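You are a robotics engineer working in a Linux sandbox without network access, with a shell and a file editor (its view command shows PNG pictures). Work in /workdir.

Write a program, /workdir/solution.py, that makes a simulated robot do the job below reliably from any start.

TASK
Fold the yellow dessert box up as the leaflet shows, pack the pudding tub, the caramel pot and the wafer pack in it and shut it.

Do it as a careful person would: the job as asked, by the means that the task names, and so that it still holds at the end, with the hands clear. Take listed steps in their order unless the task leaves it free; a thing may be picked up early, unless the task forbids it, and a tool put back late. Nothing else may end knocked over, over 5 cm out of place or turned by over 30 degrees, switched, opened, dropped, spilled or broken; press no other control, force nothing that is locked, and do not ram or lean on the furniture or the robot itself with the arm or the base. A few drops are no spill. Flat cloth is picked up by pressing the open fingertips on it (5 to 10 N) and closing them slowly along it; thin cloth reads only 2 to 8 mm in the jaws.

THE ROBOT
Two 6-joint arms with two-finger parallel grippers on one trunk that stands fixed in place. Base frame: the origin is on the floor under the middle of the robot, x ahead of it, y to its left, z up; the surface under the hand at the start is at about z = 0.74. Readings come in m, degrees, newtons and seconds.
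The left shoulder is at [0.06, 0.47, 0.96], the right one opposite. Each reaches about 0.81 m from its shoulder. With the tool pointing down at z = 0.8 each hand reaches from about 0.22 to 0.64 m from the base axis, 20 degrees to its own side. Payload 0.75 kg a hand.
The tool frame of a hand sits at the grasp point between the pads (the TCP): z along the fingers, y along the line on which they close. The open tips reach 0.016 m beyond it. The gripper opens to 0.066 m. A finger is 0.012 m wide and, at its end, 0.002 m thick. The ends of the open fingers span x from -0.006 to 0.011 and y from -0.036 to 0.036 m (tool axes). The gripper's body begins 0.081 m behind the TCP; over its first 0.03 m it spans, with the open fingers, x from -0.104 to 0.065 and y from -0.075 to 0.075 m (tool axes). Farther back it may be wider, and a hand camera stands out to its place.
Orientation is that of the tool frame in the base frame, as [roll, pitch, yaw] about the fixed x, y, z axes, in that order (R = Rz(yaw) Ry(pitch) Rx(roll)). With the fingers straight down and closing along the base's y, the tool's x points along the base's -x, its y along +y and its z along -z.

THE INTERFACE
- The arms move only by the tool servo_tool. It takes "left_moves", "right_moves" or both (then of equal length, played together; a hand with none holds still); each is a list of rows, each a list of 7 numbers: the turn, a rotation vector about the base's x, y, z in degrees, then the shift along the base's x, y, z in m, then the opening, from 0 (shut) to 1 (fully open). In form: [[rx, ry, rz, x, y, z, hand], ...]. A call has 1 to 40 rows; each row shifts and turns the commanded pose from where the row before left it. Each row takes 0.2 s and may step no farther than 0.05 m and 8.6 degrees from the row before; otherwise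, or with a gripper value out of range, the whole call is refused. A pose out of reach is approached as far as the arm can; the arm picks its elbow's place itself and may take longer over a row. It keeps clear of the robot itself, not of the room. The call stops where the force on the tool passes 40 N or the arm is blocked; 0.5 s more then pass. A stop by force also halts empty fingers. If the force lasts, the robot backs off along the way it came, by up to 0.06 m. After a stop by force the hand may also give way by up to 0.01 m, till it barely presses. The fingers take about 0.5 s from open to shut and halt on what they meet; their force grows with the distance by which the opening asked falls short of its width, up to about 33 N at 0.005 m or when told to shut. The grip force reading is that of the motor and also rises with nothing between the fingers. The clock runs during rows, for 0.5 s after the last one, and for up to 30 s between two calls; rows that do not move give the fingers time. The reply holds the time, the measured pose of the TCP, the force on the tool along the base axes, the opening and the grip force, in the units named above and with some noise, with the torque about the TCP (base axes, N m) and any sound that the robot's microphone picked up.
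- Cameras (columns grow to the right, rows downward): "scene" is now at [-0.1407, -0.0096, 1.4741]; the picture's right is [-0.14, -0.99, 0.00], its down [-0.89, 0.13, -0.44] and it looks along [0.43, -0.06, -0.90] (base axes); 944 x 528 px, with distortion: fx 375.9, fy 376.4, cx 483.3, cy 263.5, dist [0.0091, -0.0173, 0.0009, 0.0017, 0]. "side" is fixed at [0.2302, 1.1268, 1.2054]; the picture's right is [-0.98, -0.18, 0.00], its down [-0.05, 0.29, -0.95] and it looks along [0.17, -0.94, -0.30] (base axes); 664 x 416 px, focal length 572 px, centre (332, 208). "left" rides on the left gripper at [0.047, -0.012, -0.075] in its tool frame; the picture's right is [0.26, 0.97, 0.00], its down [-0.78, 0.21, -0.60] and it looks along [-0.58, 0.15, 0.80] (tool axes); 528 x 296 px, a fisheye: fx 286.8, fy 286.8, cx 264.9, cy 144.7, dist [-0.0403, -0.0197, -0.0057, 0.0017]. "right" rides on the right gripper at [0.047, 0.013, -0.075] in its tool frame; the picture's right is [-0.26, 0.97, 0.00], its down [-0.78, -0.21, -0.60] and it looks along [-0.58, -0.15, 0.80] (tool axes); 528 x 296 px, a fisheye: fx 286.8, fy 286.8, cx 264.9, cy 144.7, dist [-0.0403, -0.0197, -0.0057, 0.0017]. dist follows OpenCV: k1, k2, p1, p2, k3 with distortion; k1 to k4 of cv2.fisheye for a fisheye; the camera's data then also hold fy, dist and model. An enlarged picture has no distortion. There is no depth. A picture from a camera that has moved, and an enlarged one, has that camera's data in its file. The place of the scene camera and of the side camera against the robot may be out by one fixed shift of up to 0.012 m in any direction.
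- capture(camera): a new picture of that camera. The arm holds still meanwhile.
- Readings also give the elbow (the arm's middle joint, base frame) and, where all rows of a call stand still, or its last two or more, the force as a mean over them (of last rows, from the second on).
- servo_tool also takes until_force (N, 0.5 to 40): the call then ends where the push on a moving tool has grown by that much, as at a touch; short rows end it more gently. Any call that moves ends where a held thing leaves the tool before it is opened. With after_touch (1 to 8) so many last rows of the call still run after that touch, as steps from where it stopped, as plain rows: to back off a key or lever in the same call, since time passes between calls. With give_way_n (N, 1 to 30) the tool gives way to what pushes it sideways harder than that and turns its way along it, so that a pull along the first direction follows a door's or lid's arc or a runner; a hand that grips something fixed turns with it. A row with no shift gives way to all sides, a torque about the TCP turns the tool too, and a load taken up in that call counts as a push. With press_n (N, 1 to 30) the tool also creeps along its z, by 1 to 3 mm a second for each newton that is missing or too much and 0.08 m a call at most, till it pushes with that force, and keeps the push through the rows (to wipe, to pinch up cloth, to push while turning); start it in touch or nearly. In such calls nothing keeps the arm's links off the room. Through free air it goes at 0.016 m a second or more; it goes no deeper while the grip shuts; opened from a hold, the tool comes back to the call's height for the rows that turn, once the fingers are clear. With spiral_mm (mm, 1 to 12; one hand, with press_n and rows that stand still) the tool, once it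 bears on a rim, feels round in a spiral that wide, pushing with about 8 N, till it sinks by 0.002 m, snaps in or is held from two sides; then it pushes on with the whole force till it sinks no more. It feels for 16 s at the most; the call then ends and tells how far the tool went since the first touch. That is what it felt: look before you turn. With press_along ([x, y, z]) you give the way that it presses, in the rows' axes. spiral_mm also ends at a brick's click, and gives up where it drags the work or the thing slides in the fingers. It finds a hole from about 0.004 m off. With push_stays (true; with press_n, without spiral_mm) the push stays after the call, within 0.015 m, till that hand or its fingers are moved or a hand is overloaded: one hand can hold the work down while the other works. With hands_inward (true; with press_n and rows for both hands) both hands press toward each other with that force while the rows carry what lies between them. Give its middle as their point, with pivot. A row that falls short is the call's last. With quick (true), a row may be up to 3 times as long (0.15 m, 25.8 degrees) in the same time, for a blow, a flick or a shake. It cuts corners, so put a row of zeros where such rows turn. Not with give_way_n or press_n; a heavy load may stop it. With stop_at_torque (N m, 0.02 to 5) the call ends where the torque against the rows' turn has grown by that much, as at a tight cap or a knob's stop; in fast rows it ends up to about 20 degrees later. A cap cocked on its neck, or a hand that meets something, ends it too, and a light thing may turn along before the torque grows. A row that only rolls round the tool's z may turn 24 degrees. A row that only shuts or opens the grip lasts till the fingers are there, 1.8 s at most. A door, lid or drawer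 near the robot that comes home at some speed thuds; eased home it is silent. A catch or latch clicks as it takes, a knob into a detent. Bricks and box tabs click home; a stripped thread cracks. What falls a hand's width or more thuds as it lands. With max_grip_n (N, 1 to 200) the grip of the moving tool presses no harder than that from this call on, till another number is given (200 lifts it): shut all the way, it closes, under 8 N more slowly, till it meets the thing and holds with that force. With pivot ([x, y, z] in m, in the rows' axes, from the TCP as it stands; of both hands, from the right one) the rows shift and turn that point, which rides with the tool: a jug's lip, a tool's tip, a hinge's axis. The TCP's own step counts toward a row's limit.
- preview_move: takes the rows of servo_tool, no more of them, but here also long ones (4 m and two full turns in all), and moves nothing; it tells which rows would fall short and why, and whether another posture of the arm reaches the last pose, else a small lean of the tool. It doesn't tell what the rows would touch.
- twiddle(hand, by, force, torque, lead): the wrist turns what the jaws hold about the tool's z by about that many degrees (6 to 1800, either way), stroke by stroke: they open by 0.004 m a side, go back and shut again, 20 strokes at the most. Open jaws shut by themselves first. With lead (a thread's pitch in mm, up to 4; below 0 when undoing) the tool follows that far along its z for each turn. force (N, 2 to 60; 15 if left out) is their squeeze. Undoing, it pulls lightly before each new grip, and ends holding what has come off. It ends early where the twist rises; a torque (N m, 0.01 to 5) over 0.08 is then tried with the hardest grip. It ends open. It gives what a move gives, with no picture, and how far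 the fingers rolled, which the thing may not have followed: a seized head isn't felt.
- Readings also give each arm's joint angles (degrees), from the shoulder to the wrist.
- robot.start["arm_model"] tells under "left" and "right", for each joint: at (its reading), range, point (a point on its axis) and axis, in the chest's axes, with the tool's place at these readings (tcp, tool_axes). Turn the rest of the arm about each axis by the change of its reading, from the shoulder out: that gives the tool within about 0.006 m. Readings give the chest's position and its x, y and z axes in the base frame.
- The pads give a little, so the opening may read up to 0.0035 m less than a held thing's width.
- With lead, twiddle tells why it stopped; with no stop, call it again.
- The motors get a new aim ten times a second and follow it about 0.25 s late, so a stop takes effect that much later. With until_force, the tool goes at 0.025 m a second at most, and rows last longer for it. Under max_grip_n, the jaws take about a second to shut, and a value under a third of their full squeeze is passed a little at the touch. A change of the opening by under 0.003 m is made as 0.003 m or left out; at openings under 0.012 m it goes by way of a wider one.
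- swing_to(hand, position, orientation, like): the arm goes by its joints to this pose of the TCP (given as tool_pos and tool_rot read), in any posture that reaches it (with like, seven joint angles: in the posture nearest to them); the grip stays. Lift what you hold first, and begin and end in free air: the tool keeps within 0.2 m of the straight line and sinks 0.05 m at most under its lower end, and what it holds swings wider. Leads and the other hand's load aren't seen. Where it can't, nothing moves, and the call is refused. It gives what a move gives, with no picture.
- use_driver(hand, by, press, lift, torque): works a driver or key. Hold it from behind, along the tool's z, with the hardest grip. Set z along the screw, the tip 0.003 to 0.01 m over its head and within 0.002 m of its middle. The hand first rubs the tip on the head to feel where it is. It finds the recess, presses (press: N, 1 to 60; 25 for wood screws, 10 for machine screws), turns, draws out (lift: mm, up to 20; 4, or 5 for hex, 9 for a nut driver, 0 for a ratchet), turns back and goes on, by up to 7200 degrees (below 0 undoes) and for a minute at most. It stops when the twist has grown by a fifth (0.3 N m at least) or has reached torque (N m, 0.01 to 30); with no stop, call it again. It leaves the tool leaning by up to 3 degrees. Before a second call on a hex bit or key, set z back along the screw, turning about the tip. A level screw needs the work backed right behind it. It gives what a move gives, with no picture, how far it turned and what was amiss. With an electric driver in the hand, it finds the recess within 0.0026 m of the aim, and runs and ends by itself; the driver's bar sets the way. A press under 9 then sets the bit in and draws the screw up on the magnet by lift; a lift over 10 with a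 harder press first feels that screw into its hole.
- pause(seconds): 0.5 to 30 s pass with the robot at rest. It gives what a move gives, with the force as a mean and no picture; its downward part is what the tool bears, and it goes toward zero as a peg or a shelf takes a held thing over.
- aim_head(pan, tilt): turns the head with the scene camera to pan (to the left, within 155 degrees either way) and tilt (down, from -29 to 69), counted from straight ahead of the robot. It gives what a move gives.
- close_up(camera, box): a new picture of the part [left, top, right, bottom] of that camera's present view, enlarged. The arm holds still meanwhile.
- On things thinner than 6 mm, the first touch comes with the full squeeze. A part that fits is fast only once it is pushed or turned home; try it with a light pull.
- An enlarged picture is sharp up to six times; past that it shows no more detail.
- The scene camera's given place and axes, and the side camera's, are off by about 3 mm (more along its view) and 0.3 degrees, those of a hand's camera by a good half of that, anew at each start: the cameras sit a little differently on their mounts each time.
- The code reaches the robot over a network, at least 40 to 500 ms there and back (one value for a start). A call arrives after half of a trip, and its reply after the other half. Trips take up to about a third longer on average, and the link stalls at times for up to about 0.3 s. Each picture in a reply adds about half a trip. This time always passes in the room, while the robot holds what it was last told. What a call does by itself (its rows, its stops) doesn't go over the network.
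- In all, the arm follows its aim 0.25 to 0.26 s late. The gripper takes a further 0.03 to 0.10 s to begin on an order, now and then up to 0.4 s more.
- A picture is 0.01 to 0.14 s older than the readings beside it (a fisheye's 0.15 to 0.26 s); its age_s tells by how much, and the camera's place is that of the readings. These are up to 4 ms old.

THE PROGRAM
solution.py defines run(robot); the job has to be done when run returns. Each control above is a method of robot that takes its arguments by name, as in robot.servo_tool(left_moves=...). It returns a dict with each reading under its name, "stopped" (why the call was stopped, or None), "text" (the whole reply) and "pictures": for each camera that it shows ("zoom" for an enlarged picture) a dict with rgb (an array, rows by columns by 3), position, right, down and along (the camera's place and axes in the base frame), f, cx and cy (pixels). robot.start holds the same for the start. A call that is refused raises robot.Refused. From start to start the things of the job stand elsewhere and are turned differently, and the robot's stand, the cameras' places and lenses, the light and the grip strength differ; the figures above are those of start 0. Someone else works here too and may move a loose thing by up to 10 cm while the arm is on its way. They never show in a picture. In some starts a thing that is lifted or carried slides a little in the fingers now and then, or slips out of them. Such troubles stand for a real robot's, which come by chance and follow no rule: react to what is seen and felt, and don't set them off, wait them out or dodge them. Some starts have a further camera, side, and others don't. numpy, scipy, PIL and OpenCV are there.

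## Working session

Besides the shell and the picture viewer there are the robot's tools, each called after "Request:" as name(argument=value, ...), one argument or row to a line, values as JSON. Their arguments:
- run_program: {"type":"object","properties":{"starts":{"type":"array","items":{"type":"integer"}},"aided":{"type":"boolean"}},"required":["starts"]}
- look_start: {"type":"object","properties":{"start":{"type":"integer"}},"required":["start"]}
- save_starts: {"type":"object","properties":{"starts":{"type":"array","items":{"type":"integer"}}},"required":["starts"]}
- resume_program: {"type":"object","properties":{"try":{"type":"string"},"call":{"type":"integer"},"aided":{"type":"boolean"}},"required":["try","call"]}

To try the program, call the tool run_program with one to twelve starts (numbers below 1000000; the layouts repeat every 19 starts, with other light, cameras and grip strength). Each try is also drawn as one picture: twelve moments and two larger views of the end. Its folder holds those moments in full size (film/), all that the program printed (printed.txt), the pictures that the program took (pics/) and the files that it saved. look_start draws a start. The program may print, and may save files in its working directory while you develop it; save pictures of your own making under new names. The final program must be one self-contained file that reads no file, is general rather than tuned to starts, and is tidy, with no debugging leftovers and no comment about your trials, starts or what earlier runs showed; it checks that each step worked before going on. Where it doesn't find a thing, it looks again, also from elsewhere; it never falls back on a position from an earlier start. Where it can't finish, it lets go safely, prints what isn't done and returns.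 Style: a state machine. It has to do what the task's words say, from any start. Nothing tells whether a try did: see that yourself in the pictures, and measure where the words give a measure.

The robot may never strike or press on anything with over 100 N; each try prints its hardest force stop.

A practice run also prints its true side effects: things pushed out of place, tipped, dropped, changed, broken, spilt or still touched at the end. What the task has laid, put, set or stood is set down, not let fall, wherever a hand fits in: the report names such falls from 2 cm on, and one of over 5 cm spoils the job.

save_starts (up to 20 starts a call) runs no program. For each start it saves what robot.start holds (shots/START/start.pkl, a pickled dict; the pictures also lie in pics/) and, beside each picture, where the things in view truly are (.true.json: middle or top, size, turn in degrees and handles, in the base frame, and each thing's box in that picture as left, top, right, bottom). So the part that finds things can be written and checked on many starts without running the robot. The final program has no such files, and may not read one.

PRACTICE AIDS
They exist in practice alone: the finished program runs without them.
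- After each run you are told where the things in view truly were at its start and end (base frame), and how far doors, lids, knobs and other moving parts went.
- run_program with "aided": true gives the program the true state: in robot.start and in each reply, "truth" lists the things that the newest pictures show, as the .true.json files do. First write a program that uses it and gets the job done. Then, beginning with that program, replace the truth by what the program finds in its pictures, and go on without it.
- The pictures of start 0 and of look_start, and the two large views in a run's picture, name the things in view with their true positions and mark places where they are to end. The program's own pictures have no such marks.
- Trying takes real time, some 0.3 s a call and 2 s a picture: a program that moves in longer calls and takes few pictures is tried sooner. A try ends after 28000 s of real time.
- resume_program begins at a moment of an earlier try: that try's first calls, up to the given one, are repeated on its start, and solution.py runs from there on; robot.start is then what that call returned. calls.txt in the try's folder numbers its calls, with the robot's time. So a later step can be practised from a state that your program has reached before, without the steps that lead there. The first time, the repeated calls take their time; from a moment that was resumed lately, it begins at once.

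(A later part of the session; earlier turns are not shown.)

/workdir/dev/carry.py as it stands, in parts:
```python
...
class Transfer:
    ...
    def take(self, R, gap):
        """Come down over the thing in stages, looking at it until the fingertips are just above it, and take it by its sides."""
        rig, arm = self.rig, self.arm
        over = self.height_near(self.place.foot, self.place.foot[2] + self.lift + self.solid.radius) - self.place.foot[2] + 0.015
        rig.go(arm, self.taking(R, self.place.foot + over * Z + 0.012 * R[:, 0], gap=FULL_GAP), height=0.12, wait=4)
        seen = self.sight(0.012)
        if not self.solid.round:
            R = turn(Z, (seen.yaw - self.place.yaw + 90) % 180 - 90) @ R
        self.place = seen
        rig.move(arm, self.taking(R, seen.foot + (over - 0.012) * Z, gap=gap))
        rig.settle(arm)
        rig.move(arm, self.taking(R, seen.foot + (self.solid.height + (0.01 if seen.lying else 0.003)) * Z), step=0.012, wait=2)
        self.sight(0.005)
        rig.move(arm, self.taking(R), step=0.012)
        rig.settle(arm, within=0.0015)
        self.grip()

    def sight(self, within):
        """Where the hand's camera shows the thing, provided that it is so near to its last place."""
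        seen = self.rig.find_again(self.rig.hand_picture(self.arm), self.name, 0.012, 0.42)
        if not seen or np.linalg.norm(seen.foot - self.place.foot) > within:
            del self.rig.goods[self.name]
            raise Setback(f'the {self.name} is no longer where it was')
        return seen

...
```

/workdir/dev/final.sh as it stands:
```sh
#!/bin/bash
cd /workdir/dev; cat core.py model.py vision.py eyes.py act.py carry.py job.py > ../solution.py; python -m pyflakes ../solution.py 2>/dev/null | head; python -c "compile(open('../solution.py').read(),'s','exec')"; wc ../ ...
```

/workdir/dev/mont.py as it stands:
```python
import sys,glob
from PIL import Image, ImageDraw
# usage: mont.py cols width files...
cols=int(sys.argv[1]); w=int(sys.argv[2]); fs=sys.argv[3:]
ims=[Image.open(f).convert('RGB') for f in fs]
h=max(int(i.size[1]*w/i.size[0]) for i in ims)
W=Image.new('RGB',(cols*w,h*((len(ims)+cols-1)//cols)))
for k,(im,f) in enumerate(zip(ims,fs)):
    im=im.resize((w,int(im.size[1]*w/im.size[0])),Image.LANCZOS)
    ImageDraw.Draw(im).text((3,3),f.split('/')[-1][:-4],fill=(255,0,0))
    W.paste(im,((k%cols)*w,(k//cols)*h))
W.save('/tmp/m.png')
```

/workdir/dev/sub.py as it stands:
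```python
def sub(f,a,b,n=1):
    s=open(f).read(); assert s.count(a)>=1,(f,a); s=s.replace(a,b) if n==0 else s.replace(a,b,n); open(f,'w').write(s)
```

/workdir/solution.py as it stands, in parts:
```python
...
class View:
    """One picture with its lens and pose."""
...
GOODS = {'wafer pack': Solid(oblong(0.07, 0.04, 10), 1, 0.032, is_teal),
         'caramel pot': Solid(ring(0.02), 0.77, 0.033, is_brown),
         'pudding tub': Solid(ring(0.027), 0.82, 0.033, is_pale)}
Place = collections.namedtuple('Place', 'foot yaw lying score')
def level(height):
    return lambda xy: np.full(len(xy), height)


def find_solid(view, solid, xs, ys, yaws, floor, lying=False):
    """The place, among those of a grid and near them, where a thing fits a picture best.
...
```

Request:
run_program(
  starts=[219,209,64,211,29,207],
  aided=true,
)

```text
start 219: the program ran to its end; ended at 198 s after 105 calls; force stops 0; side effects: none; picture: runs/114_start219/film.png
truly, at the start (base frame, m): yellow dessert box middle [0.432, -0.169, 0.757], turned -179.0 degrees; pudding tub middle [0.414, 0.085, 0.772], turned 38.0 degrees; yellow dessert box inside top [0.432, -0.171, 0.759], turned -179.0 degrees; caramel pot middle [0.585, 0.138, 0.772], turned -140.0 degrees; wafer pack middle [0.466, 0.186, 0.772], turned 133.0 degrees; yellow dessert box right side middle [0.316, -0.171, 0.757], turned to 0.0 degrees (shut 90.0, open 0.0); yellow dessert box right back ear middle [0.317, -0.261, 0.757], turned to 0.0 degrees (shut 90.0, open 0.0); yellow dessert box right front ear middle [0.315, -0.078, 0.757], turned to -0.0 degrees (shut 90.0, open 0.0); yellow dessert box back wall middle [0.433, -0.26, 0.757], turned to -0.0 degrees (shut 90.0, open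 0.0); yellow dessert box inner wall middle [0.43, -0.024, 0.757], turned to 0.0 degrees (shut 90.0, open 0.0); white prep board middle [0.432, -0.171, 0.748], turned -89.0 degrees; yellow dessert box right lid wing middle [0.329, -0.35, 0.757], turned to 0.0 degrees (shut 90.0, open 0.0); yellow dessert box front wall middle [0.431, -0.079, 0.757], turned to -0.0 degrees (shut 90.0, open 0.0); yellow dessert box wall top middle [0.431, -0.051, 0.757], turned to -0.0 degrees (shut 90.0, open 0.0); yellow dessert box lid middle [0.434, -0.346, 0.757], turned to 0.0 degrees (shut 90.0, open 0.0); yellow dessert box left side middle [0.547, -0.168, 0.757], turned to 0.0 degrees (shut 90.0, open 0.0)
truly, at the end (base frame, m): yellow dessert box middle [0.432, -0.169, 0.757], turned -179.0 degrees; pudding tub middle [0.354, 0.284, 0.756], turned 38.0 degrees; yellow dessert box inside top [0.432, -0.171, 0.759], turned -179.0 degrees; caramel pot middle [0.564, 0.287, 0.756], turned -140.0 degrees; wafer pack middle [0.463, 0.291, 0.756], turned 133.0 degrees; yellow dessert box right lid wing middle [0.329, -0.35, 0.757], turned to 0.0 degrees (shut 90.0, open 0.0); yellow dessert box lid flap middle [0.434, -0.427, 0.757], turned to 0.0 degrees (shut 90.0, open 0.0); yellow dessert box lid middle [0.434, -0.346, 0.757], turned to 0.0 degrees (shut 90.0, open 0.0); yellow dessert box right back ear middle [0.317, -0.261, 0.757], turned to 0.0 degrees (shut 90.0, open 0.0); yellow dessert box back wall middle [0.433, -0.26, 0.757], turned to 0.0 degrees (shut 90.0, open 0.0); yellow dessert box left lid wing middle [0.538, -0.347, 0.757], turned to 0.0 degrees (shut 90.0, open 0.0); yellow dessert box right side middle [0.316, -0.171, 0.757], turned to 0.0 degrees (shut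 90.0, open 0.0); yellow dessert box left back ear middle [0.548, -0.258, 0.757], turned to 0.0 degrees (shut 90.0, open 0.0); white prep board middle [0.432, -0.171, 0.748], turned -89.0 degrees; yellow dessert box left side middle [0.547, -0.168, 0.757], turned to 0.0 degrees (shut 90.0, open 0.0); yellow dessert box right front ear middle [0.315, -0.078, 0.757], turned to 0.0 degrees (shut 90.0, open 0.0)
truly, parts that move: yellow dessert box right side turns from 90 (shut) to 0 (open) degrees: 0 at the start, 0 to 0 on the way, 0 at the end; yellow dessert box right back ear turns from 90 (shut) to 0 (open) degrees: 0 at the start, 0 to 0 on the way, 0 at the end; yellow dessert box right front ear turns from 90 (shut) to 0 (open) degrees: -0 at the start, -0 to -0 on the way, 0 at the end; yellow dessert box back wall turns from 90 (shut) to 0 (open) degrees: -0 at the start, -0 to -0 on the way, 0 at the end; yellow dessert box inner wall turns from 90 (shut) to 0 (open) degrees: 0 at the start, 0 to 0 on the way, 0 at the end; yellow dessert box right lid wing turns from 90 (shut) to 0 (open) degrees: 0 at the start, 0 to 0 on the way, 0 at the end; yellow dessert box front wall turns from 90 (shut) to 0 (open) degrees: -0 at the start, -0 to -0 on the way, 0 at the end; yellow dessert box wall top turns from 90 (shut) to 0 (open) degrees: -0 at the start, -0 to -0 on the way, 0 at the end
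The box is folded, packed and shut.
done 105 {'clear space': 3}

start 209: the program ran to its end; ended at 158 s after 68 calls; force stops 0; side effects: none; picture: runs/114_start209/film.png
truly, at the start (base frame, m): yellow dessert box middle [0.397, -0.026, 0.757], turned 180.0 degrees; pudding tub middle [0.434, 0.217, 0.772], turned -55.0 degrees; yellow dessert box inside top [0.397, -0.028, 0.759], turned 180.0 degrees; caramel pot middle [0.306, 0.31, 0.772], turned 4.0 degrees; wafer pack middle [0.524, 0.146, 0.772], turned -74.0 degrees; yellow dessert box right side middle [0.281, -0.025, 0.757], turned to 0.0 degrees (shut 90.0, open 0.0); white prep board middle [0.397, -0.028, 0.748], turned -90.0 degrees; yellow dessert box back wall middle [0.396, -0.117, 0.757], turned to -0.0 degrees (shut 90.0, open 0.0); yellow dessert box right back ear middle [0.28, -0.115, 0.757], turned to 0.0 degrees (shut 90.0, open 0.0); yellow dessert box front wall middle [0.397, 0.065, 0.757], turned to -0.0 degrees (shut 90.0, open 0.0); yellow dessert box right front ear middle [0.282, 0.067, 0.757], turned to -0.0 degrees (shut 90.0, open 0.0); yellow dessert box wall top middle [0.398, 0.092, 0.757], turned to -0.0 degrees (shut 90.0, open 0.0); yellow dessert box left side middle [0.512, -0.027, 0.757], turned to 0.0 degrees (shut 90.0, open 0.0); yellow dessert box inner wall middle [0.398, 0.119, 0.757], turned to 0.0 degrees (shut 90.0, open 0.0); yellow dessert box lid middle [0.395, -0.202, 0.757], turned to 0.0 degrees (shut 90.0, open 0.0); yellow dessert box right lid wing middle [0.29, -0.204, 0.757], turned to 0.0 degrees (shut 90.0, open 0.0)
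truly, at the end (base frame, m): yellow dessert box middle [0.397, -0.026, 0.757], turned 180.0 degrees; pudding tub middle [0.434, 0.217, 0.772], turned -55.0 degrees; yellow dessert box inside top [0.397, -0.028, 0.759], turned 180.0 degrees; caramel pot middle [0.306, 0.31, 0.772], turned 4.0 degrees; wafer pack middle [0.511, 0.289, 0.772], turned -73.0 degrees; yellow dessert box lid flap middle [0.394, -0.283, 0.757], turned to 0.0 degrees (shut 90.0, open 0.0); yellow dessert box right lid wing middle [0.29, -0.204, 0.757], turned to 0.0 degrees (shut 90.0, open 0.0); yellow dessert box lid middle [0.395, -0.202, 0.757], turned to 0.0 degrees (shut 90.0, open 0.0); yellow dessert box left lid wing middle [0.5, -0.206, 0.757], turned to 0.0 degrees (shut 90.0, open 0.0); yellow dessert box right back ear middle [0.28, -0.115, 0.757], turned to 0.0 degrees (shut 90.0, open 0.0); yellow dessert box inner wall middle [0.398, 0.119, 0.757], turned to 0.0 degrees (shut 90.0, open 0.0); yellow dessert box back wall middle [0.396, -0.117, 0.757], turned to 0.0 degrees (shut 90.0, open 0.0); yellow dessert box wall top middle [0.398, 0.092, 0.757], turned to 0.0 degrees (shut 90.0, open 0.0); yellow dessert box right front ear middle [0.282, 0.067, 0.757], turned to 0.0 degrees (shut 90.0, open 0.0); yellow dessert box left back ear middle [0.511, -0.117, 0.757], turned to 0.0 degrees (shut 90.0, open 0.0); yellow dessert box front wall middle [0.397, 0.065, 0.757], turned to 0.0 degrees (shut 90.0, open 0.0)
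truly, parts that move: yellow dessert box right side turns from 90 (shut) to 0 (open) degrees: 0 at the start, 0 to 0 on the way, 0 at the end; yellow dessert box back wall turns from 90 (shut) to 0 (open) degrees: -0 at the start, -0 to -0 on the way, 0 at the end; yellow dessert box right back ear turns from 90 (shut) to 0 (open) degrees: 0 at the start, 0 to 0 on the way, 0 at the end; yellow dessert box front wall turns from 90 (shut) to 0 (open) degrees: -0 at the start, -0 to -0 on the way, 0 at the end; yellow dessert box right front ear turns from 90 (shut) to 0 (open) degrees: -0 at the start, -0 to -0 on the way, 0 at the end; yellow dessert box wall top turns from 90 (shut) to 0 (open) degrees: -0 at the start, -0 to -0 on the way, 0 at the end; yellow dessert box left side turns from 90 (shut) to 0 (open) degrees: 0 at the start, 0 to 0 on the way, 0 at the end; yellow dessert box inner wall turns from 90 (shut) to 0 (open) degrees: 0 at the start, 0 to 0 on the way, 0 at the end
The box is folded, packed and shut.
done 68 {}

start 64: the program ran to its end; ended at 201 s after 101 calls; force stops 0; side effects: none; picture: runs/114_start64/film.png
truly, at the start (base frame, m): yellow dessert box middle [0.432, -0.17, 0.757], turned -179.0 degrees; pudding tub middle [0.285, 0.152, 0.772], turned 169.0 degrees; yellow dessert box inside top [0.432, -0.171, 0.759], turned -179.0 degrees; caramel pot middle [0.552, 0.053, 0.772], turned -151.0 degrees; wafer pack middle [0.37, 0.185, 0.772], turned -141.0 degrees; yellow dessert box right side middle [0.316, -0.171, 0.757], turned to 0.0 degrees (shut 90.0, open 0.0); yellow dessert box inner wall middle [0.431, -0.025, 0.757], turned to 0.0 degrees (shut 90.0, open 0.0); yellow dessert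 box right front ear middle [0.316, -0.078, 0.757], turned to -0.0 degrees (shut 90.0, open 0.0); yellow dessert box right back ear middle [0.317, -0.261, 0.757], turned to 0.0 degrees (shut 90.0, open 0.0); yellow dessert box wall top middle [0.431, -0.052, 0.757], turned to -0.0 degrees (shut 90.0, open 0.0); white prep board middle [0.432, -0.171, 0.748], turned -89.0 degrees; yellow dessert box front wall middle [0.431, -0.079, 0.757], turned to -0.0 degrees (shut 90.0, open 0.0); yellow dessert box back wall middle [0.433, -0.26, 0.757], turned to -0.0 degrees (shut 90.0, open 0.0); yellow dessert box right lid wing middle [0.329, -0.35, 0.757], turned to 0.0 degrees (shut 90.0, open 0.0); yellow dessert box lid middle [0.434, -0.346, 0.757], turned to 0.0 degrees (shut 90.0, open 0.0); yellow dessert box left side middle [0.548, -0.169, 0.757], turned to 0.0 degrees (shut 90.0, open 0.0)
truly, at the end (base frame, m): yellow dessert box middle [0.432, -0.17, 0.757], turned -179.0 degrees; pudding tub middle [0.287, 0.338, 0.756], turned 169.0 degrees; yellow dessert box inside top [0.432, -0.171, 0.759], turned -179.0 degrees; caramel pot middle [0.549, 0.29, 0.756], turned -152.0 degrees; wafer pack middle [0.369, 0.29, 0.756], turned -141.0 degrees; yellow dessert box right lid wing middle [0.329, -0.35, 0.757], turned to 0.0 degrees (shut 90.0, open 0.0); yellow dessert box lid flap middle [0.434, -0.427, 0.757], turned to 0.0 degrees (shut 90.0, open 0.0); yellow dessert box lid middle [0.434, -0.346, 0.757], turned to 0.0 degrees (shut 90.0, open 0.0); yellow dessert box right back ear middle [0.317, -0.261, 0.757], turned to 0.0 degrees (shut 90.0, open 0.0); yellow dessert box back wall middle [0.433, -0.26, 0.757], turned to 0.0 degrees (shut 90.0, open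 0.0); yellow dessert box left lid wing middle [0.539, -0.348, 0.757], turned to 0.0 degrees (shut 90.0, open 0.0); yellow dessert box right side middle [0.316, -0.171, 0.757], turned to 0.0 degrees (shut 90.0, open 0.0); yellow dessert box left back ear middle [0.548, -0.259, 0.757], turned to 0.0 degrees (shut 90.0, open 0.0); white prep board middle [0.432, -0.171, 0.748], turned -89.0 degrees; yellow dessert box left side middle [0.548, -0.169, 0.757], turned to 0.0 degrees (shut 90.0, open 0.0); yellow dessert box right front ear middle [0.316, -0.078, 0.757], turned to 0.0 degrees (shut 90.0, open 0.0)
truly, parts that move: yellow dessert box right side turns from 90 (shut) to 0 (open) degrees: 0 at the start, 0 to 0 on the way, 0 at the end; yellow dessert box inner wall turns from 90 (shut) to 0 (open) degrees: 0 at the start, 0 to 0 on the way, 0 at the end; yellow dessert box right front ear turns from 90 (shut) to 0 (open) degrees: -0 at the start, -0 to -0 on the way, 0 at the end; yellow dessert box right back ear turns from 90 (shut) to 0 (open) degrees: 0 at the start, 0 to 0 on the way, 0 at the end; yellow dessert box wall top turns from 90 (shut) to 0 (open) degrees: -0 at the start, -0 to -0 on the way, 0 at the end; yellow dessert box front wall turns from 90 (shut) to 0 (open) degrees: -0 at the start, -0 to -0 on the way, 0 at the end; yellow dessert box back wall turns from 90 (shut) to 0 (open) degrees: -0 at the start, -0 to -0 on the way, 0 at the end; yellow dessert box right lid wing turns from 90 (shut) to 0 (open) degrees: 0 at the start, 0 to 0 on the way, 0 at the end
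The box is folded, packed and shut.
done 101 {'clear space': 3}

start 211: the program ran to its end; ended at 191 s after 105 calls; force stops 0; side effects: none; picture: runs/114_start211/film.png
truly, at the start (base frame, m): yellow dessert box middle [0.442, -0.164, 0.757], turned 180.0 degrees; pudding tub middle [0.337, 0.179, 0.772], turned -54.0 degrees; yellow dessert box inside top [0.442, -0.165, 0.759], turned 180.0 degrees; caramel pot middle [0.503, 0.067, 0.772], turned -61.0 degrees; wafer pack middle [0.466, 0.203, 0.772], turned 122.0 degrees; yellow dessert box right side middle [0.327, -0.163, 0.757], turned to 0.0 degrees (shut 90.0, open 0.0); yellow dessert box right front ear middle [0.327, -0.071, 0.757], turned to -0.0 degrees (shut 90.0, open 0.0); yellow dessert box right back ear middle [0.327, -0.254, 0.757], turned to 0.0 degrees (shut 90.0, open 0.0); yellow dessert box front wall middle [0.442, -0.073, 0.757], turned to -0.0 degrees (shut 90.0, open 0.0); yellow dessert box wall top middle [0.442, -0.045, 0.757], turned to -0.0 degrees (shut 90.0, open 0.0); white prep board middle [0.442, -0.165, 0.748], turned -90.0 degrees; yellow dessert box inner wall middle [0.443, -0.019, 0.757], turned to 0.0 degrees (shut 90.0, open 0.0); yellow dessert box back wall middle [0.442, -0.254, 0.757], turned to -0.0 degrees (shut 90.0, open 0.0); yellow dessert box right lid wing middle [0.337, -0.343, 0.757], turned to 0.0 degrees (shut 90.0, open 0.0); yellow dessert box lid middle [0.442, -0.34, 0.757], turned to 0.0 degrees (shut 90.0, open 0.0); yellow dessert box left side middle [0.558, -0.164, 0.757], turned to 0.0 degrees (shut 90.0, open 0.0)
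truly, at the end (base frame, m): yellow dessert box middle [0.442, -0.164, 0.757], turned 180.0 degrees; pudding tub middle [0.331, 0.297, 0.756], turned -54.0 degrees; yellow dessert box inside top [0.442, -0.165, 0.759], turned 180.0 degrees; caramel pot middle [0.566, 0.286, 0.756], turned -61.0 degrees; wafer pack middle [0.461, 0.293, 0.756], turned 123.0 degrees; yellow dessert box right lid wing middle [0.337, -0.343, 0.757], turned to 0.0 degrees (shut 90.0, open 0.0); yellow dessert box lid flap middle [0.442, -0.421, 0.757], turned to 0.0 degrees (shut 90.0, open 0.0); yellow dessert box lid middle [0.442, -0.34, 0.757], turned to 0.0 degrees (shut 90.0, open 0.0); yellow dessert box right back ear middle [0.327, -0.254, 0.757], turned to 0.0 degrees (shut 90.0, open 0.0); yellow dessert box back wall middle [0.442, -0.254, 0.757], turned to 0.0 degrees (shut 90.0, open 0.0); yellow dessert box left lid wing middle [0.547, -0.343, 0.757], turned to 0.0 degrees (shut 90.0, open 0.0); yellow dessert box right side middle [0.327, -0.163, 0.757], turned to 0.0 degrees (shut 90.0, open 0.0); yellow dessert box left back ear middle [0.557, -0.254, 0.757], turned to 0.0 degrees (shut 90.0, open 0.0); white prep board middle [0.442, -0.165, 0.748], turned -90.0 degrees; yellow dessert box left side middle [0.558, -0.164, 0.757], turned to 0.0 degrees (shut 90.0, open 0.0); yellow dessert box right front ear middle [0.327, -0.071, 0.757], turned to 0.0 degrees (shut 90.0, open 0.0)
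truly, parts that move: yellow dessert box right side turns from 90 (shut) to 0 (open) degrees: 0 at the start, 0 to 0 on the way, 0 at the end; yellow dessert box right front ear turns from 90 (shut) to 0 (open) degrees: -0 at the start, -0 to -0 on the way, 0 at the end; yellow dessert box right back ear turns from 90 (shut) to 0 (open) degrees: 0 at the start, 0 to 0 on the way, 0 at the end; yellow dessert box front wall turns from 90 (shut) to 0 (open) degrees: -0 at the start, -0 to -0 on the way, 0 at the end; yellow dessert box wall top turns from 90 (shut) to 0 (open) degrees: -0 at the start, -0 to -0 on the way, 0 at the end; yellow dessert box inner wall turns from 90 (shut) to 0 (open) degrees: 0 at the start, 0 to 0 on the way, 0 at the end; yellow dessert box back wall turns from 90 (shut) to 0 (open) degrees: -0 at the start, -0 to -0 on the way, 0 at the end; yellow dessert box right lid wing turns from 90 (shut) to 0 (open) degrees: 0 at the start, 0 to 0 on the way, 0 at the end
The box is folded, packed and shut.
done 105 {'clear space': 3}

start 29: the program ran to its end; ended at 197 s after 97 calls; force stops 0; side effects: none; picture: runs/114_start29/film.png
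truly, at the start (base frame, m): yellow dessert box middle [0.432, -0.169, 0.757], turned -179.0 degrees; pudding tub middle [0.414, 0.085, 0.772], turned 38.0 degrees; yellow dessert box inside top [0.432, -0.171, 0.759], turned -179.0 degrees; caramel pot middle [0.585, 0.138, 0.772], turned -140.0 degrees; wafer pack middle [0.466, 0.186, 0.772], turned 133.0 degrees; yellow dessert box right side middle [0.316, -0.171, 0.757], turned to 0.0 degrees (shut 90.0, open 0.0); yellow dessert box right front ear middle [0.315, -0.078, 0.757], turned to -0.0 degrees (shut 90.0, open 0.0); yellow dessert box right back ear middle [0.317, -0.261, 0.757], turned to 0.0 degrees (shut 90.0, open 0.0); white prep board middle [0.432, -0.171, 0.748], turned -89.0 degrees; yellow dessert box front wall middle [0.431, -0.079, 0.757], turned to -0.0 degrees (shut 90.0, open 0.0); yellow dessert box back wall middle [0.433, -0.26, 0.757], turned to -0.0 degrees (shut 90.0, open 0.0); yellow dessert box wall top middle [0.431, -0.051, 0.757], turned to -0.0 degrees (shut 90.0, open 0.0); yellow dessert box inner wall middle [0.43, -0.024, 0.757], turned to 0.0 degrees (shut 90.0, open 0.0); yellow dessert box right lid wing middle [0.329, -0.35, 0.757], turned to 0.0 degrees (shut 90.0, open 0.0); yellow dessert box lid middle [0.434, -0.346, 0.757], turned to 0.0 degrees (shut 90.0, open 0.0); yellow dessert box left side middle [0.547, -0.168, 0.757], turned to 0.0 degrees (shut 90.0, open 0.0)
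truly, at the end (base frame, m): yellow dessert box middle [0.432, -0.169, 0.757], turned -179.0 degrees; pudding tub middle [0.353, 0.287, 0.756], turned 39.0 degrees; yellow dessert box inside top [0.432, -0.171, 0.759], turned -179.0 degrees; caramel pot middle [0.566, 0.288, 0.756], turned -142.0 degrees; wafer pack middle [0.461, 0.293, 0.756], turned 134.0 degrees; yellow dessert box right lid wing middle [0.329, -0.35, 0.757], turned to 0.0 degrees (shut 90.0, open 0.0); yellow dessert box lid flap middle [0.434, -0.427, 0.757], turned to 0.0 degrees (shut 90.0, open 0.0); yellow dessert box lid middle [0.434, -0.346, 0.757], turned to 0.0 degrees (shut 90.0, open 0.0); yellow dessert box right back ear middle [0.317, -0.261, 0.757], turned to 0.0 degrees (shut 90.0, open 0.0); yellow dessert box back wall middle [0.433, -0.26, 0.757], turned to 0.0 degrees (shut 90.0, open 0.0); yellow dessert box left lid wing middle [0.538, -0.347, 0.757], turned to 0.0 degrees (shut 90.0, open 0.0); yellow dessert box right side middle [0.316, -0.171, 0.757], turned to 0.0 degrees (shut 90.0, open 0.0); yellow dessert box left back ear middle [0.548, -0.258, 0.757], turned to 0.0 degrees (shut 90.0, open 0.0); white prep board middle [0.432, -0.171, 0.748], turned -89.0 degrees; yellow dessert box left side middle [0.547, -0.168, 0.757], turned to 0.0 degrees (shut 90.0, open 0.0); yellow dessert box right front ear middle [0.315, -0.078, 0.757], turned to 0.0 degrees (shut 90.0, open 0.0)
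truly, parts that move: yellow dessert box right side turns from 90 (shut) to 0 (open) degrees: 0 at the start, 0 to 0 on the way, 0 at the end; yellow dessert box right front ear turns from 90 (shut) to 0 (open) degrees: -0 at the start, -0 to -0 on the way, 0 at the end; yellow dessert box right back ear turns from 90 (shut) to 0 (open) degrees: 0 at the start, 0 to 0 on the way, 0 at the end; yellow dessert box front wall turns from 90 (shut) to 0 (open) degrees: -0 at the start, -0 to -0 on the way, 0 at the end; yellow dessert box back wall turns from 90 (shut) to 0 (open) degrees: -0 at the start, -0 to -0 on the way, 0 at the end; yellow dessert box wall top turns from 90 (shut) to 0 (open) degrees: -0 at the start, -0 to -0 on the way, 0 at the end; yellow dessert box inner wall turns from 90 (shut) to 0 (open) degrees: 0 at the start, 0 to 0 on the way, 0 at the end; yellow dessert box right lid wing turns from 90 (shut) to 0 (open) degrees: 0 at the start, 0 to 0 on the way, 0 at the end
The box is folded, packed and shut.
done 97 {'clear space': 3}

start 207: the program ran to its end; ended at 210 s after 106 calls; force stops 0; side effects: none; picture: runs/114_start207/film.png
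truly, at the start (base frame, m): yellow dessert box middle [0.442, -0.246, 0.757], turned 179.0 degrees; pudding tub middle [0.315, -0.075, 0.772], turned 85.0 degrees; yellow dessert box inside top [0.442, -0.248, 0.759], turned 179.0 degrees; caramel pot middle [0.389, 0.128, 0.772], turned 145.0 degrees; wafer pack middle [0.468, 0.138, 0.772], turned -125.0 degrees; yellow dessert box right side middle [0.327, -0.245, 0.757], turned to 0.0 degrees (shut 90.0, open 0.0); yellow dessert box right front ear middle [0.328, -0.152, 0.757], turned to -0.0 degrees (shut 90.0, open 0.0); yellow dessert box right back ear middle [0.326, -0.335, 0.757], turned to 0.0 degrees (shut 90.0, open 0.0); white prep board middle [0.442, -0.248, 0.748], turned -91.0 degrees; yellow dessert box front wall middle [0.443, -0.155, 0.757], turned to -0.0 degrees (shut 90.0, open 0.0); yellow dessert box back wall middle [0.441, -0.337, 0.757], turned to -0.0 degrees (shut 90.0, open 0.0); yellow dessert box wall top middle [0.444, -0.128, 0.757], turned to -0.0 degrees (shut 90.0, open 0.0); yellow dessert box inner wall middle [0.444, -0.101, 0.757], turned to 0.0 degrees (shut 90.0, open 0.0); yellow dessert box right lid wing middle [0.335, -0.424, 0.757], turned to 0.0 degrees (shut 90.0, open 0.0); yellow dessert box lid middle [0.44, -0.422, 0.757], turned to 0.0 degrees (shut 90.0, open 0.0); yellow dessert box left side middle [0.558, -0.247, 0.757], turned to 0.0 degrees (shut 90.0, open 0.0)
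truly, at the end (base frame, m): yellow dessert box middle [0.442, -0.246, 0.757], turned 179.0 degrees; pudding tub middle [0.319, 0.298, 0.756], turned 86.0 degrees; yellow dessert box inside top [0.442, -0.248, 0.759], turned 179.0 degrees; caramel pot middle [0.367, 0.221, 0.756], turned 145.0 degrees; wafer pack middle [0.468, 0.24, 0.756], turned -125.0 degrees; yellow dessert box right lid wing middle [0.335, -0.424, 0.757], turned to 0.0 degrees (shut 90.0, open 0.0); yellow dessert box right back ear middle [0.326, -0.335, 0.757], turned to 0.0 degrees (shut 90.0, open 0.0); yellow dessert box lid middle [0.44, -0.422, 0.757], turned to 0.0 degrees (shut 90.0, open 0.0); yellow dessert box lid flap middle [0.439, -0.503, 0.757], turned to 0.0 degrees (shut 90.0, open 0.0); yellow dessert box back wall middle [0.441, -0.337, 0.757], turned to 0.0 degrees (shut 90.0, open 0.0); yellow dessert box right side middle [0.327, -0.245, 0.757], turned to 0.0 degrees (shut 90.0, open 0.0); yellow dessert box left lid wing middle [0.545, -0.426, 0.757], turned to 0.0 degrees (shut 90.0, open 0.0); white prep board middle [0.442, -0.248, 0.748], turned -91.0 degrees; yellow dessert box left back ear middle [0.557, -0.338, 0.757], turned to 0.0 degrees (shut 90.0, open 0.0); yellow dessert box right front ear middle [0.328, -0.152, 0.757], turned to 0.0 degrees (shut 90.0, open 0.0); yellow dessert box left side middle [0.558, -0.247, 0.757], turned to 0.0 degrees (shut 90.0, open 0.0)
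truly, parts that move: yellow dessert box right side turns from 90 (shut) to 0 (open) degrees: 0 at the start, 0 to 0 on the way, 0 at the end; yellow dessert box right front ear turns from 90 (shut) to 0 (open) degrees: -0 at the start, -0 to -0 on the way, 0 at the end; yellow dessert box right back ear turns from 90 (shut) to 0 (open) degrees: 0 at the start, 0 to 0 on the way, 0 at the end; yellow dessert box front wall turns from 90 (shut) to 0 (open) degrees: -0 at the start, -0 to -0 on the way, 0 at the end; yellow dessert box back wall turns from 90 (shut) to 0 (open) degrees: -0 at the start, -0 to -0 on the way, 0 at the end; yellow dessert box wall top turns from 90 (shut) to 0 (open) degrees: -0 at the start, -0 to -0 on the way, 0 at the end; yellow dessert box inner wall turns from 90 (shut) to 0 (open) degrees: 0 at the start, 0 to 0 on the way, 0 at the end; yellow dessert box right lid wing turns from 90 (shut) to 0 (open) degrees: 0 at the start, 0 to 0 on the way, 0 at the end
The box is folded, packed and shut.
done 106 {'clear space': 3}
```

```bash
cd /workdir/dev; for s in 219 209 64 211 29 207; do echo -- $s; grep "hand:" ../runs/114_start$s/log.txt; done; P=../runs/114_start211/pics; python mont.py 3 528 $(ls $P/*left.png | tail -6)
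```

```text
-- 219
     hand: waf(0.463,0.186) s0.72 d[2.  0.6] moved[ 1.  -0.4]
     hand: waf(0.463,0.186) s0.62 d[2.  0.6] moved[ 1.  -0.4]
     hand: car(0.581,0.137) s0.90 d[ 1.  -0.4] moved[ 0.  -0.4]
     hand: car(0.581,0.138) s0.87 d[1.  0.4] moved[0.  0.4]
     hand: pud(0.458,0.062) s0.85 d[1.4 0.4] moved[ 1.4 -1. ]
     hand: pud(0.457,0.062) s0.82 d[1.  0.4] moved[ 1. -1.]
-- 209
     hand: waf(0.524,0.148) s0.84 d[-0.2  1.8] moved[-1.  1.]
     hand: waf(0.524,0.147) s0.65 d[0.2 0.8] moved[-0.6  0. ]
-- 64
     hand: waf(0.371,0.185) s0.85 d[0.4 0.5] moved[0. 0.]
     hand: waf(0.372,0.185) s0.62 d[0.8 0.9] moved[0.4 0.4]
     hand: pud(0.287,0.150) s0.74 d[ 1.2 -1.9] moved[ 2. -2.]
     hand: pud(0.286,0.151) s0.83 d[ 0.6 -0.9] moved[ 1.4 -1. ]
     hand: car(0.553,0.052) s0.82 d[ 0.2 -0.5] moved[ 0.4 -0.4]
     hand: car(0.553,0.053) s0.68 d[0.4 0.9] moved[0.6 1. ]
-- 211
     hand: waf(0.464,0.201) s0.79 d[ 1.8 -0.6] moved[ 0.  -0.6]
     hand: waf(0.464,0.202) s0.62 d[1.8 0.4] moved[0.  0.4]
     hand: pud(0.335,0.178) s0.83 d[ 1.6 -0.2] moved[1.4 0.4]
     hand: pud(0.335,0.178) s0.88 d[ 1.6 -0.2] moved[1.4 0.4]
     hand: car(0.499,0.066) s0.82 d[ 0.  -0.2] moved[-0.4  0.4]
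     hand: car(0.499,0.066) s0.81 d[ 0.  -0.2] moved[-0.4  0.4]
-- 29
     hand: waf(0.464,0.185) s0.72 d[1.4 0.1] moved[ 0.4 -1.4]
     hand: waf(0.464,0.185) s0.54 d[2.  0.5] moved[ 1. -1.]
     hand: car(0.582,0.136) s0.91 d[ 0.4 -0.5] moved[ 0. -1.]
     hand: car(0.581,0.136) s0.91 d[ 0.  -0.9] moved[-0.4 -1.4]
     hand: pud(0.410,0.084) s0.58 d[-0.4 -0.1] moved[-0.4  0. ]
     hand: pud(0.410,0.085) s0.54 d[-0.4  0.9] moved[-0.4  1. ]
-- 207
     hand: waf(0.470,0.137) s0.84 d[-0.2  0.8] moved[-1.  0.]
     hand: waf(0.470,0.137) s0.61 d[-0.2  0.4] moved[-1.  -0.4]
     hand: car(0.392,0.128) s0.87 d[0.8 1. ] moved[-0.4  0.6]
     hand: car(0.392,0.128) s0.87 d[0.6 1. ] moved[-0.6  0.6]
     hand: pud(0.318,-0.077) s0.75 d[ 1.  -0.2] moved[ 1.6 -0.6]
     hand: pud(0.318,-0.076) s0.70 d[0.8 0.4] moved[1.4 0. ]
```

View /tmp/m.png

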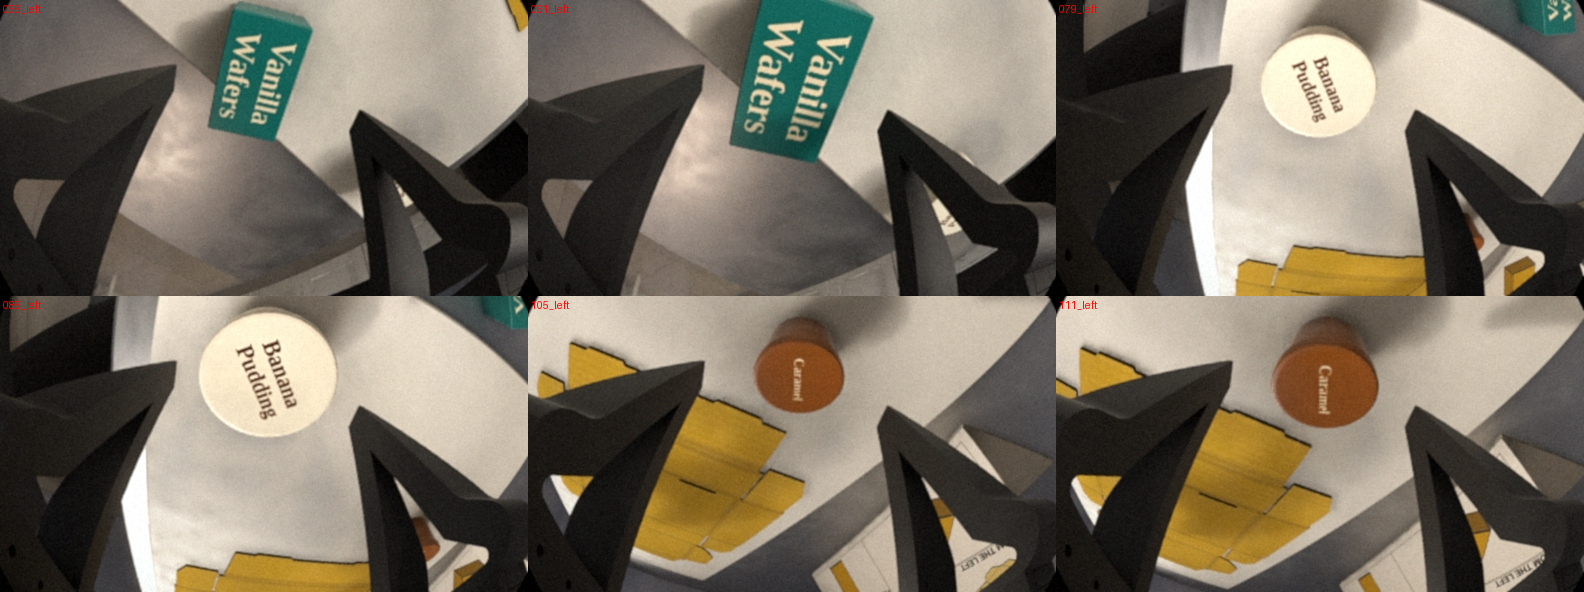

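```bash
cd /workdir/dev; cat > /tmp/e.py <<'EOF'
from sub import sub
sub('carry.py', 'seen = self.sight(0.012)', 'seen = self.sight(0.012, 0.42)')
sub('carry.py', 'self.sight(0.005)', 'self.sight(0.005, 0.5 * seen.score)')
sub('carry.py', 'def sight(self, within):', 'def sight(self, within, needed):')
sub('carry.py', 'self.name, 0.012, 0.42)', 'self.name, 0.012, needed)')
EOF
PYTHONPATH=. python /tmp/e.py; ./final.sh; cat > an80.py <<'EOF'
import sys, pickle, glob
sys.path.insert(0,'/workdir')
from solution import *
rng=np.random.default_rng(0)
def load(f):
    with open(f,'rb') as h:
        while True:
            try: yield pickle.load(h)
            except EOFError: return
def find(view,name,last):
    span=np.arange(-0.012,0.013,0.004); solid=GOODS[name]
    return find_solid(view,solid,last.foot[0]+span,last.foot[1]+span,[0] if solid.round else np.arange(0,180,15),level(last.foot[2]))
acc=collections.Counter(); tot=collections.Counter()
for f in sorted(glob.glob('/workdir/runs/114_*/looks.pkl')):
    H=[d for d in load(f) if d[0]=='hand']
    for a,b in zip(H[::2],H[1::2]):
        V=[]
        for d in a,b:
            v=View.__new__(View); v.__dict__.update(d[3]); v.rgb=np.float32(cv2.imdecode(d[3]['rgb'],1)); V.append(v)
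        name=a[2]; seen=find(V[0],name,Place(*a[4]))
        for r in (0.008,0.015,0.025,0.04,0.06):
            for k in range(6):
                t=rng.uniform(0,6.3); exp=seen._replace(foot=seen.foot+r*np.array([np.cos(t),np.sin(t),0]))
                p=find(V[1],name,exp); ok=p.score>0.5*seen.score and np.linalg.norm(p.foot-exp.foot)<=0.005
                acc[name,r]+=ok; tot[name,r]+=1
for k in sorted(tot): print(k,acc[k],'of',tot[k])
EOF
time python an80.py 2>&1 | tail -20
```

```text
  2001  12871 100928 ../solution.py
('caramel pot', 0.008) 0 of 30
('caramel pot', 0.015) 0 of 30
('caramel pot', 0.025) 0 of 30
('caramel pot', 0.04) 0 of 30
('caramel pot', 0.06) 0 of 30
('pudding tub', 0.008) 0 of 30
('pudding tub', 0.015) 0 of 30
('pudding tub', 0.025) 0 of 30
('pudding tub', 0.04) 0 of 30
('pudding tub', 0.06) 0 of 30
('wafer pack', 0.008) 0 of 36
('wafer pack', 0.015) 0 of 36
('wafer pack', 0.025) 0 of 36
('wafer pack', 0.04) 0 of 36
('wafer pack', 0.06) 0 of 36
real	0m33.098s
user	0m31.302s
sys	0m1.862s
```

```bash
cd /workdir/dev; ./b.sh "pass"; N=22 PH=45 ./dry.sh "13 6" 2>&1 | tail -40; ./final.sh; python unused.py; cp ../solution.py final_v8.txt; mkdir -p v8; cp core.py model.py vision.py eyes.py act.py carry.py job.py v8/; md5sum ../solution.py; diff final_v7.txt final_v8.txt; awk 'length>140' ../solution.py | wc -l
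```

```text
-- 13
HIT prime_side l:deck=4@-120,29,12
HIT fold_sides r:deck=5@-120,-38,21
HIT fold_wings l:FORCE=4@0,-3,16
HIT fold_wings l:FORCE=4@0,-3,16 r:Fl=0@-72,-153,107
HIT fold_wings l:FORCE=4@0,-3,16
HIT fold_wings l:FORCE=4@0,-3,16 r:Fl=0@79,-156,103
HIT shut_lid r:Fl=0@2,-87,75 r:L=0@2,-84,67 l:Fl=1@0,57,72
The box is folded, packed and shut.
done 467 {'clear space': 3, 'seat the tabs': 2, 'fold wing -1': 2, 'fold wing 1': 2}
-- 6
HIT prime_side l:FORCE=1@-69,32,141
HIT fold_wings r:Fl=0@-72,-153,107
HIT fold_wings r:Fl=0@79,-156,103
HIT shut_lid r:Fl=0@2,-80,64 r:L=0@2,-85,68 l:Fl=1@0,57,72
The box is folded, packed and shut.
done 418 {'seat the tabs': 2, 'fold wing -1': 2, 'fold wing 1': 2}
  2001  12871 100928 ../solution.py
undefined set()
68a54619b8c76a5855df0dbd6e571c91  ../solution.py
1578c1578
<         """Look once more from just above the thing, and take it by its sides."""
---
>         """Come down over the thing in stages, looking at it until the fingertips are just above it, and take it by its sides."""
1582,1585c1582
<         seen = rig.find_again(rig.hand_picture(arm), self.name, 0.012, 0.42)
<         if not seen or np.linalg.norm(seen.foot - self.place.foot) > 0.012:
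<             del rig.goods[self.name]
<             raise Setback(f'the {self.name} is no longer where it was')
---
>         seen = self.sight(0.012, 0.42)
1590a1588,1589
>         rig.move(arm, self.taking(R, seen.foot + (self.solid.height + (0.01 if seen.lying else 0.003)) * Z), step=0.012, wait=2)
>         self.sight(0.005, 0.5 * seen.score)
1593a1593,1600
> 
>     def sight(self, within, needed):
>         """Where the hand's camera shows the thing, provided that it is so near to its last place."""
>         seen = self.rig.find_again(self.rig.hand_picture(self.arm), self.name, 0.012, needed)
>         if not seen or np.linalg.norm(seen.foot - self.place.foot) > within:
>             del self.rig.goods[self.name]
>             raise Setback(f'the {self.name} is no longer where it was')
>         return seen
0
```

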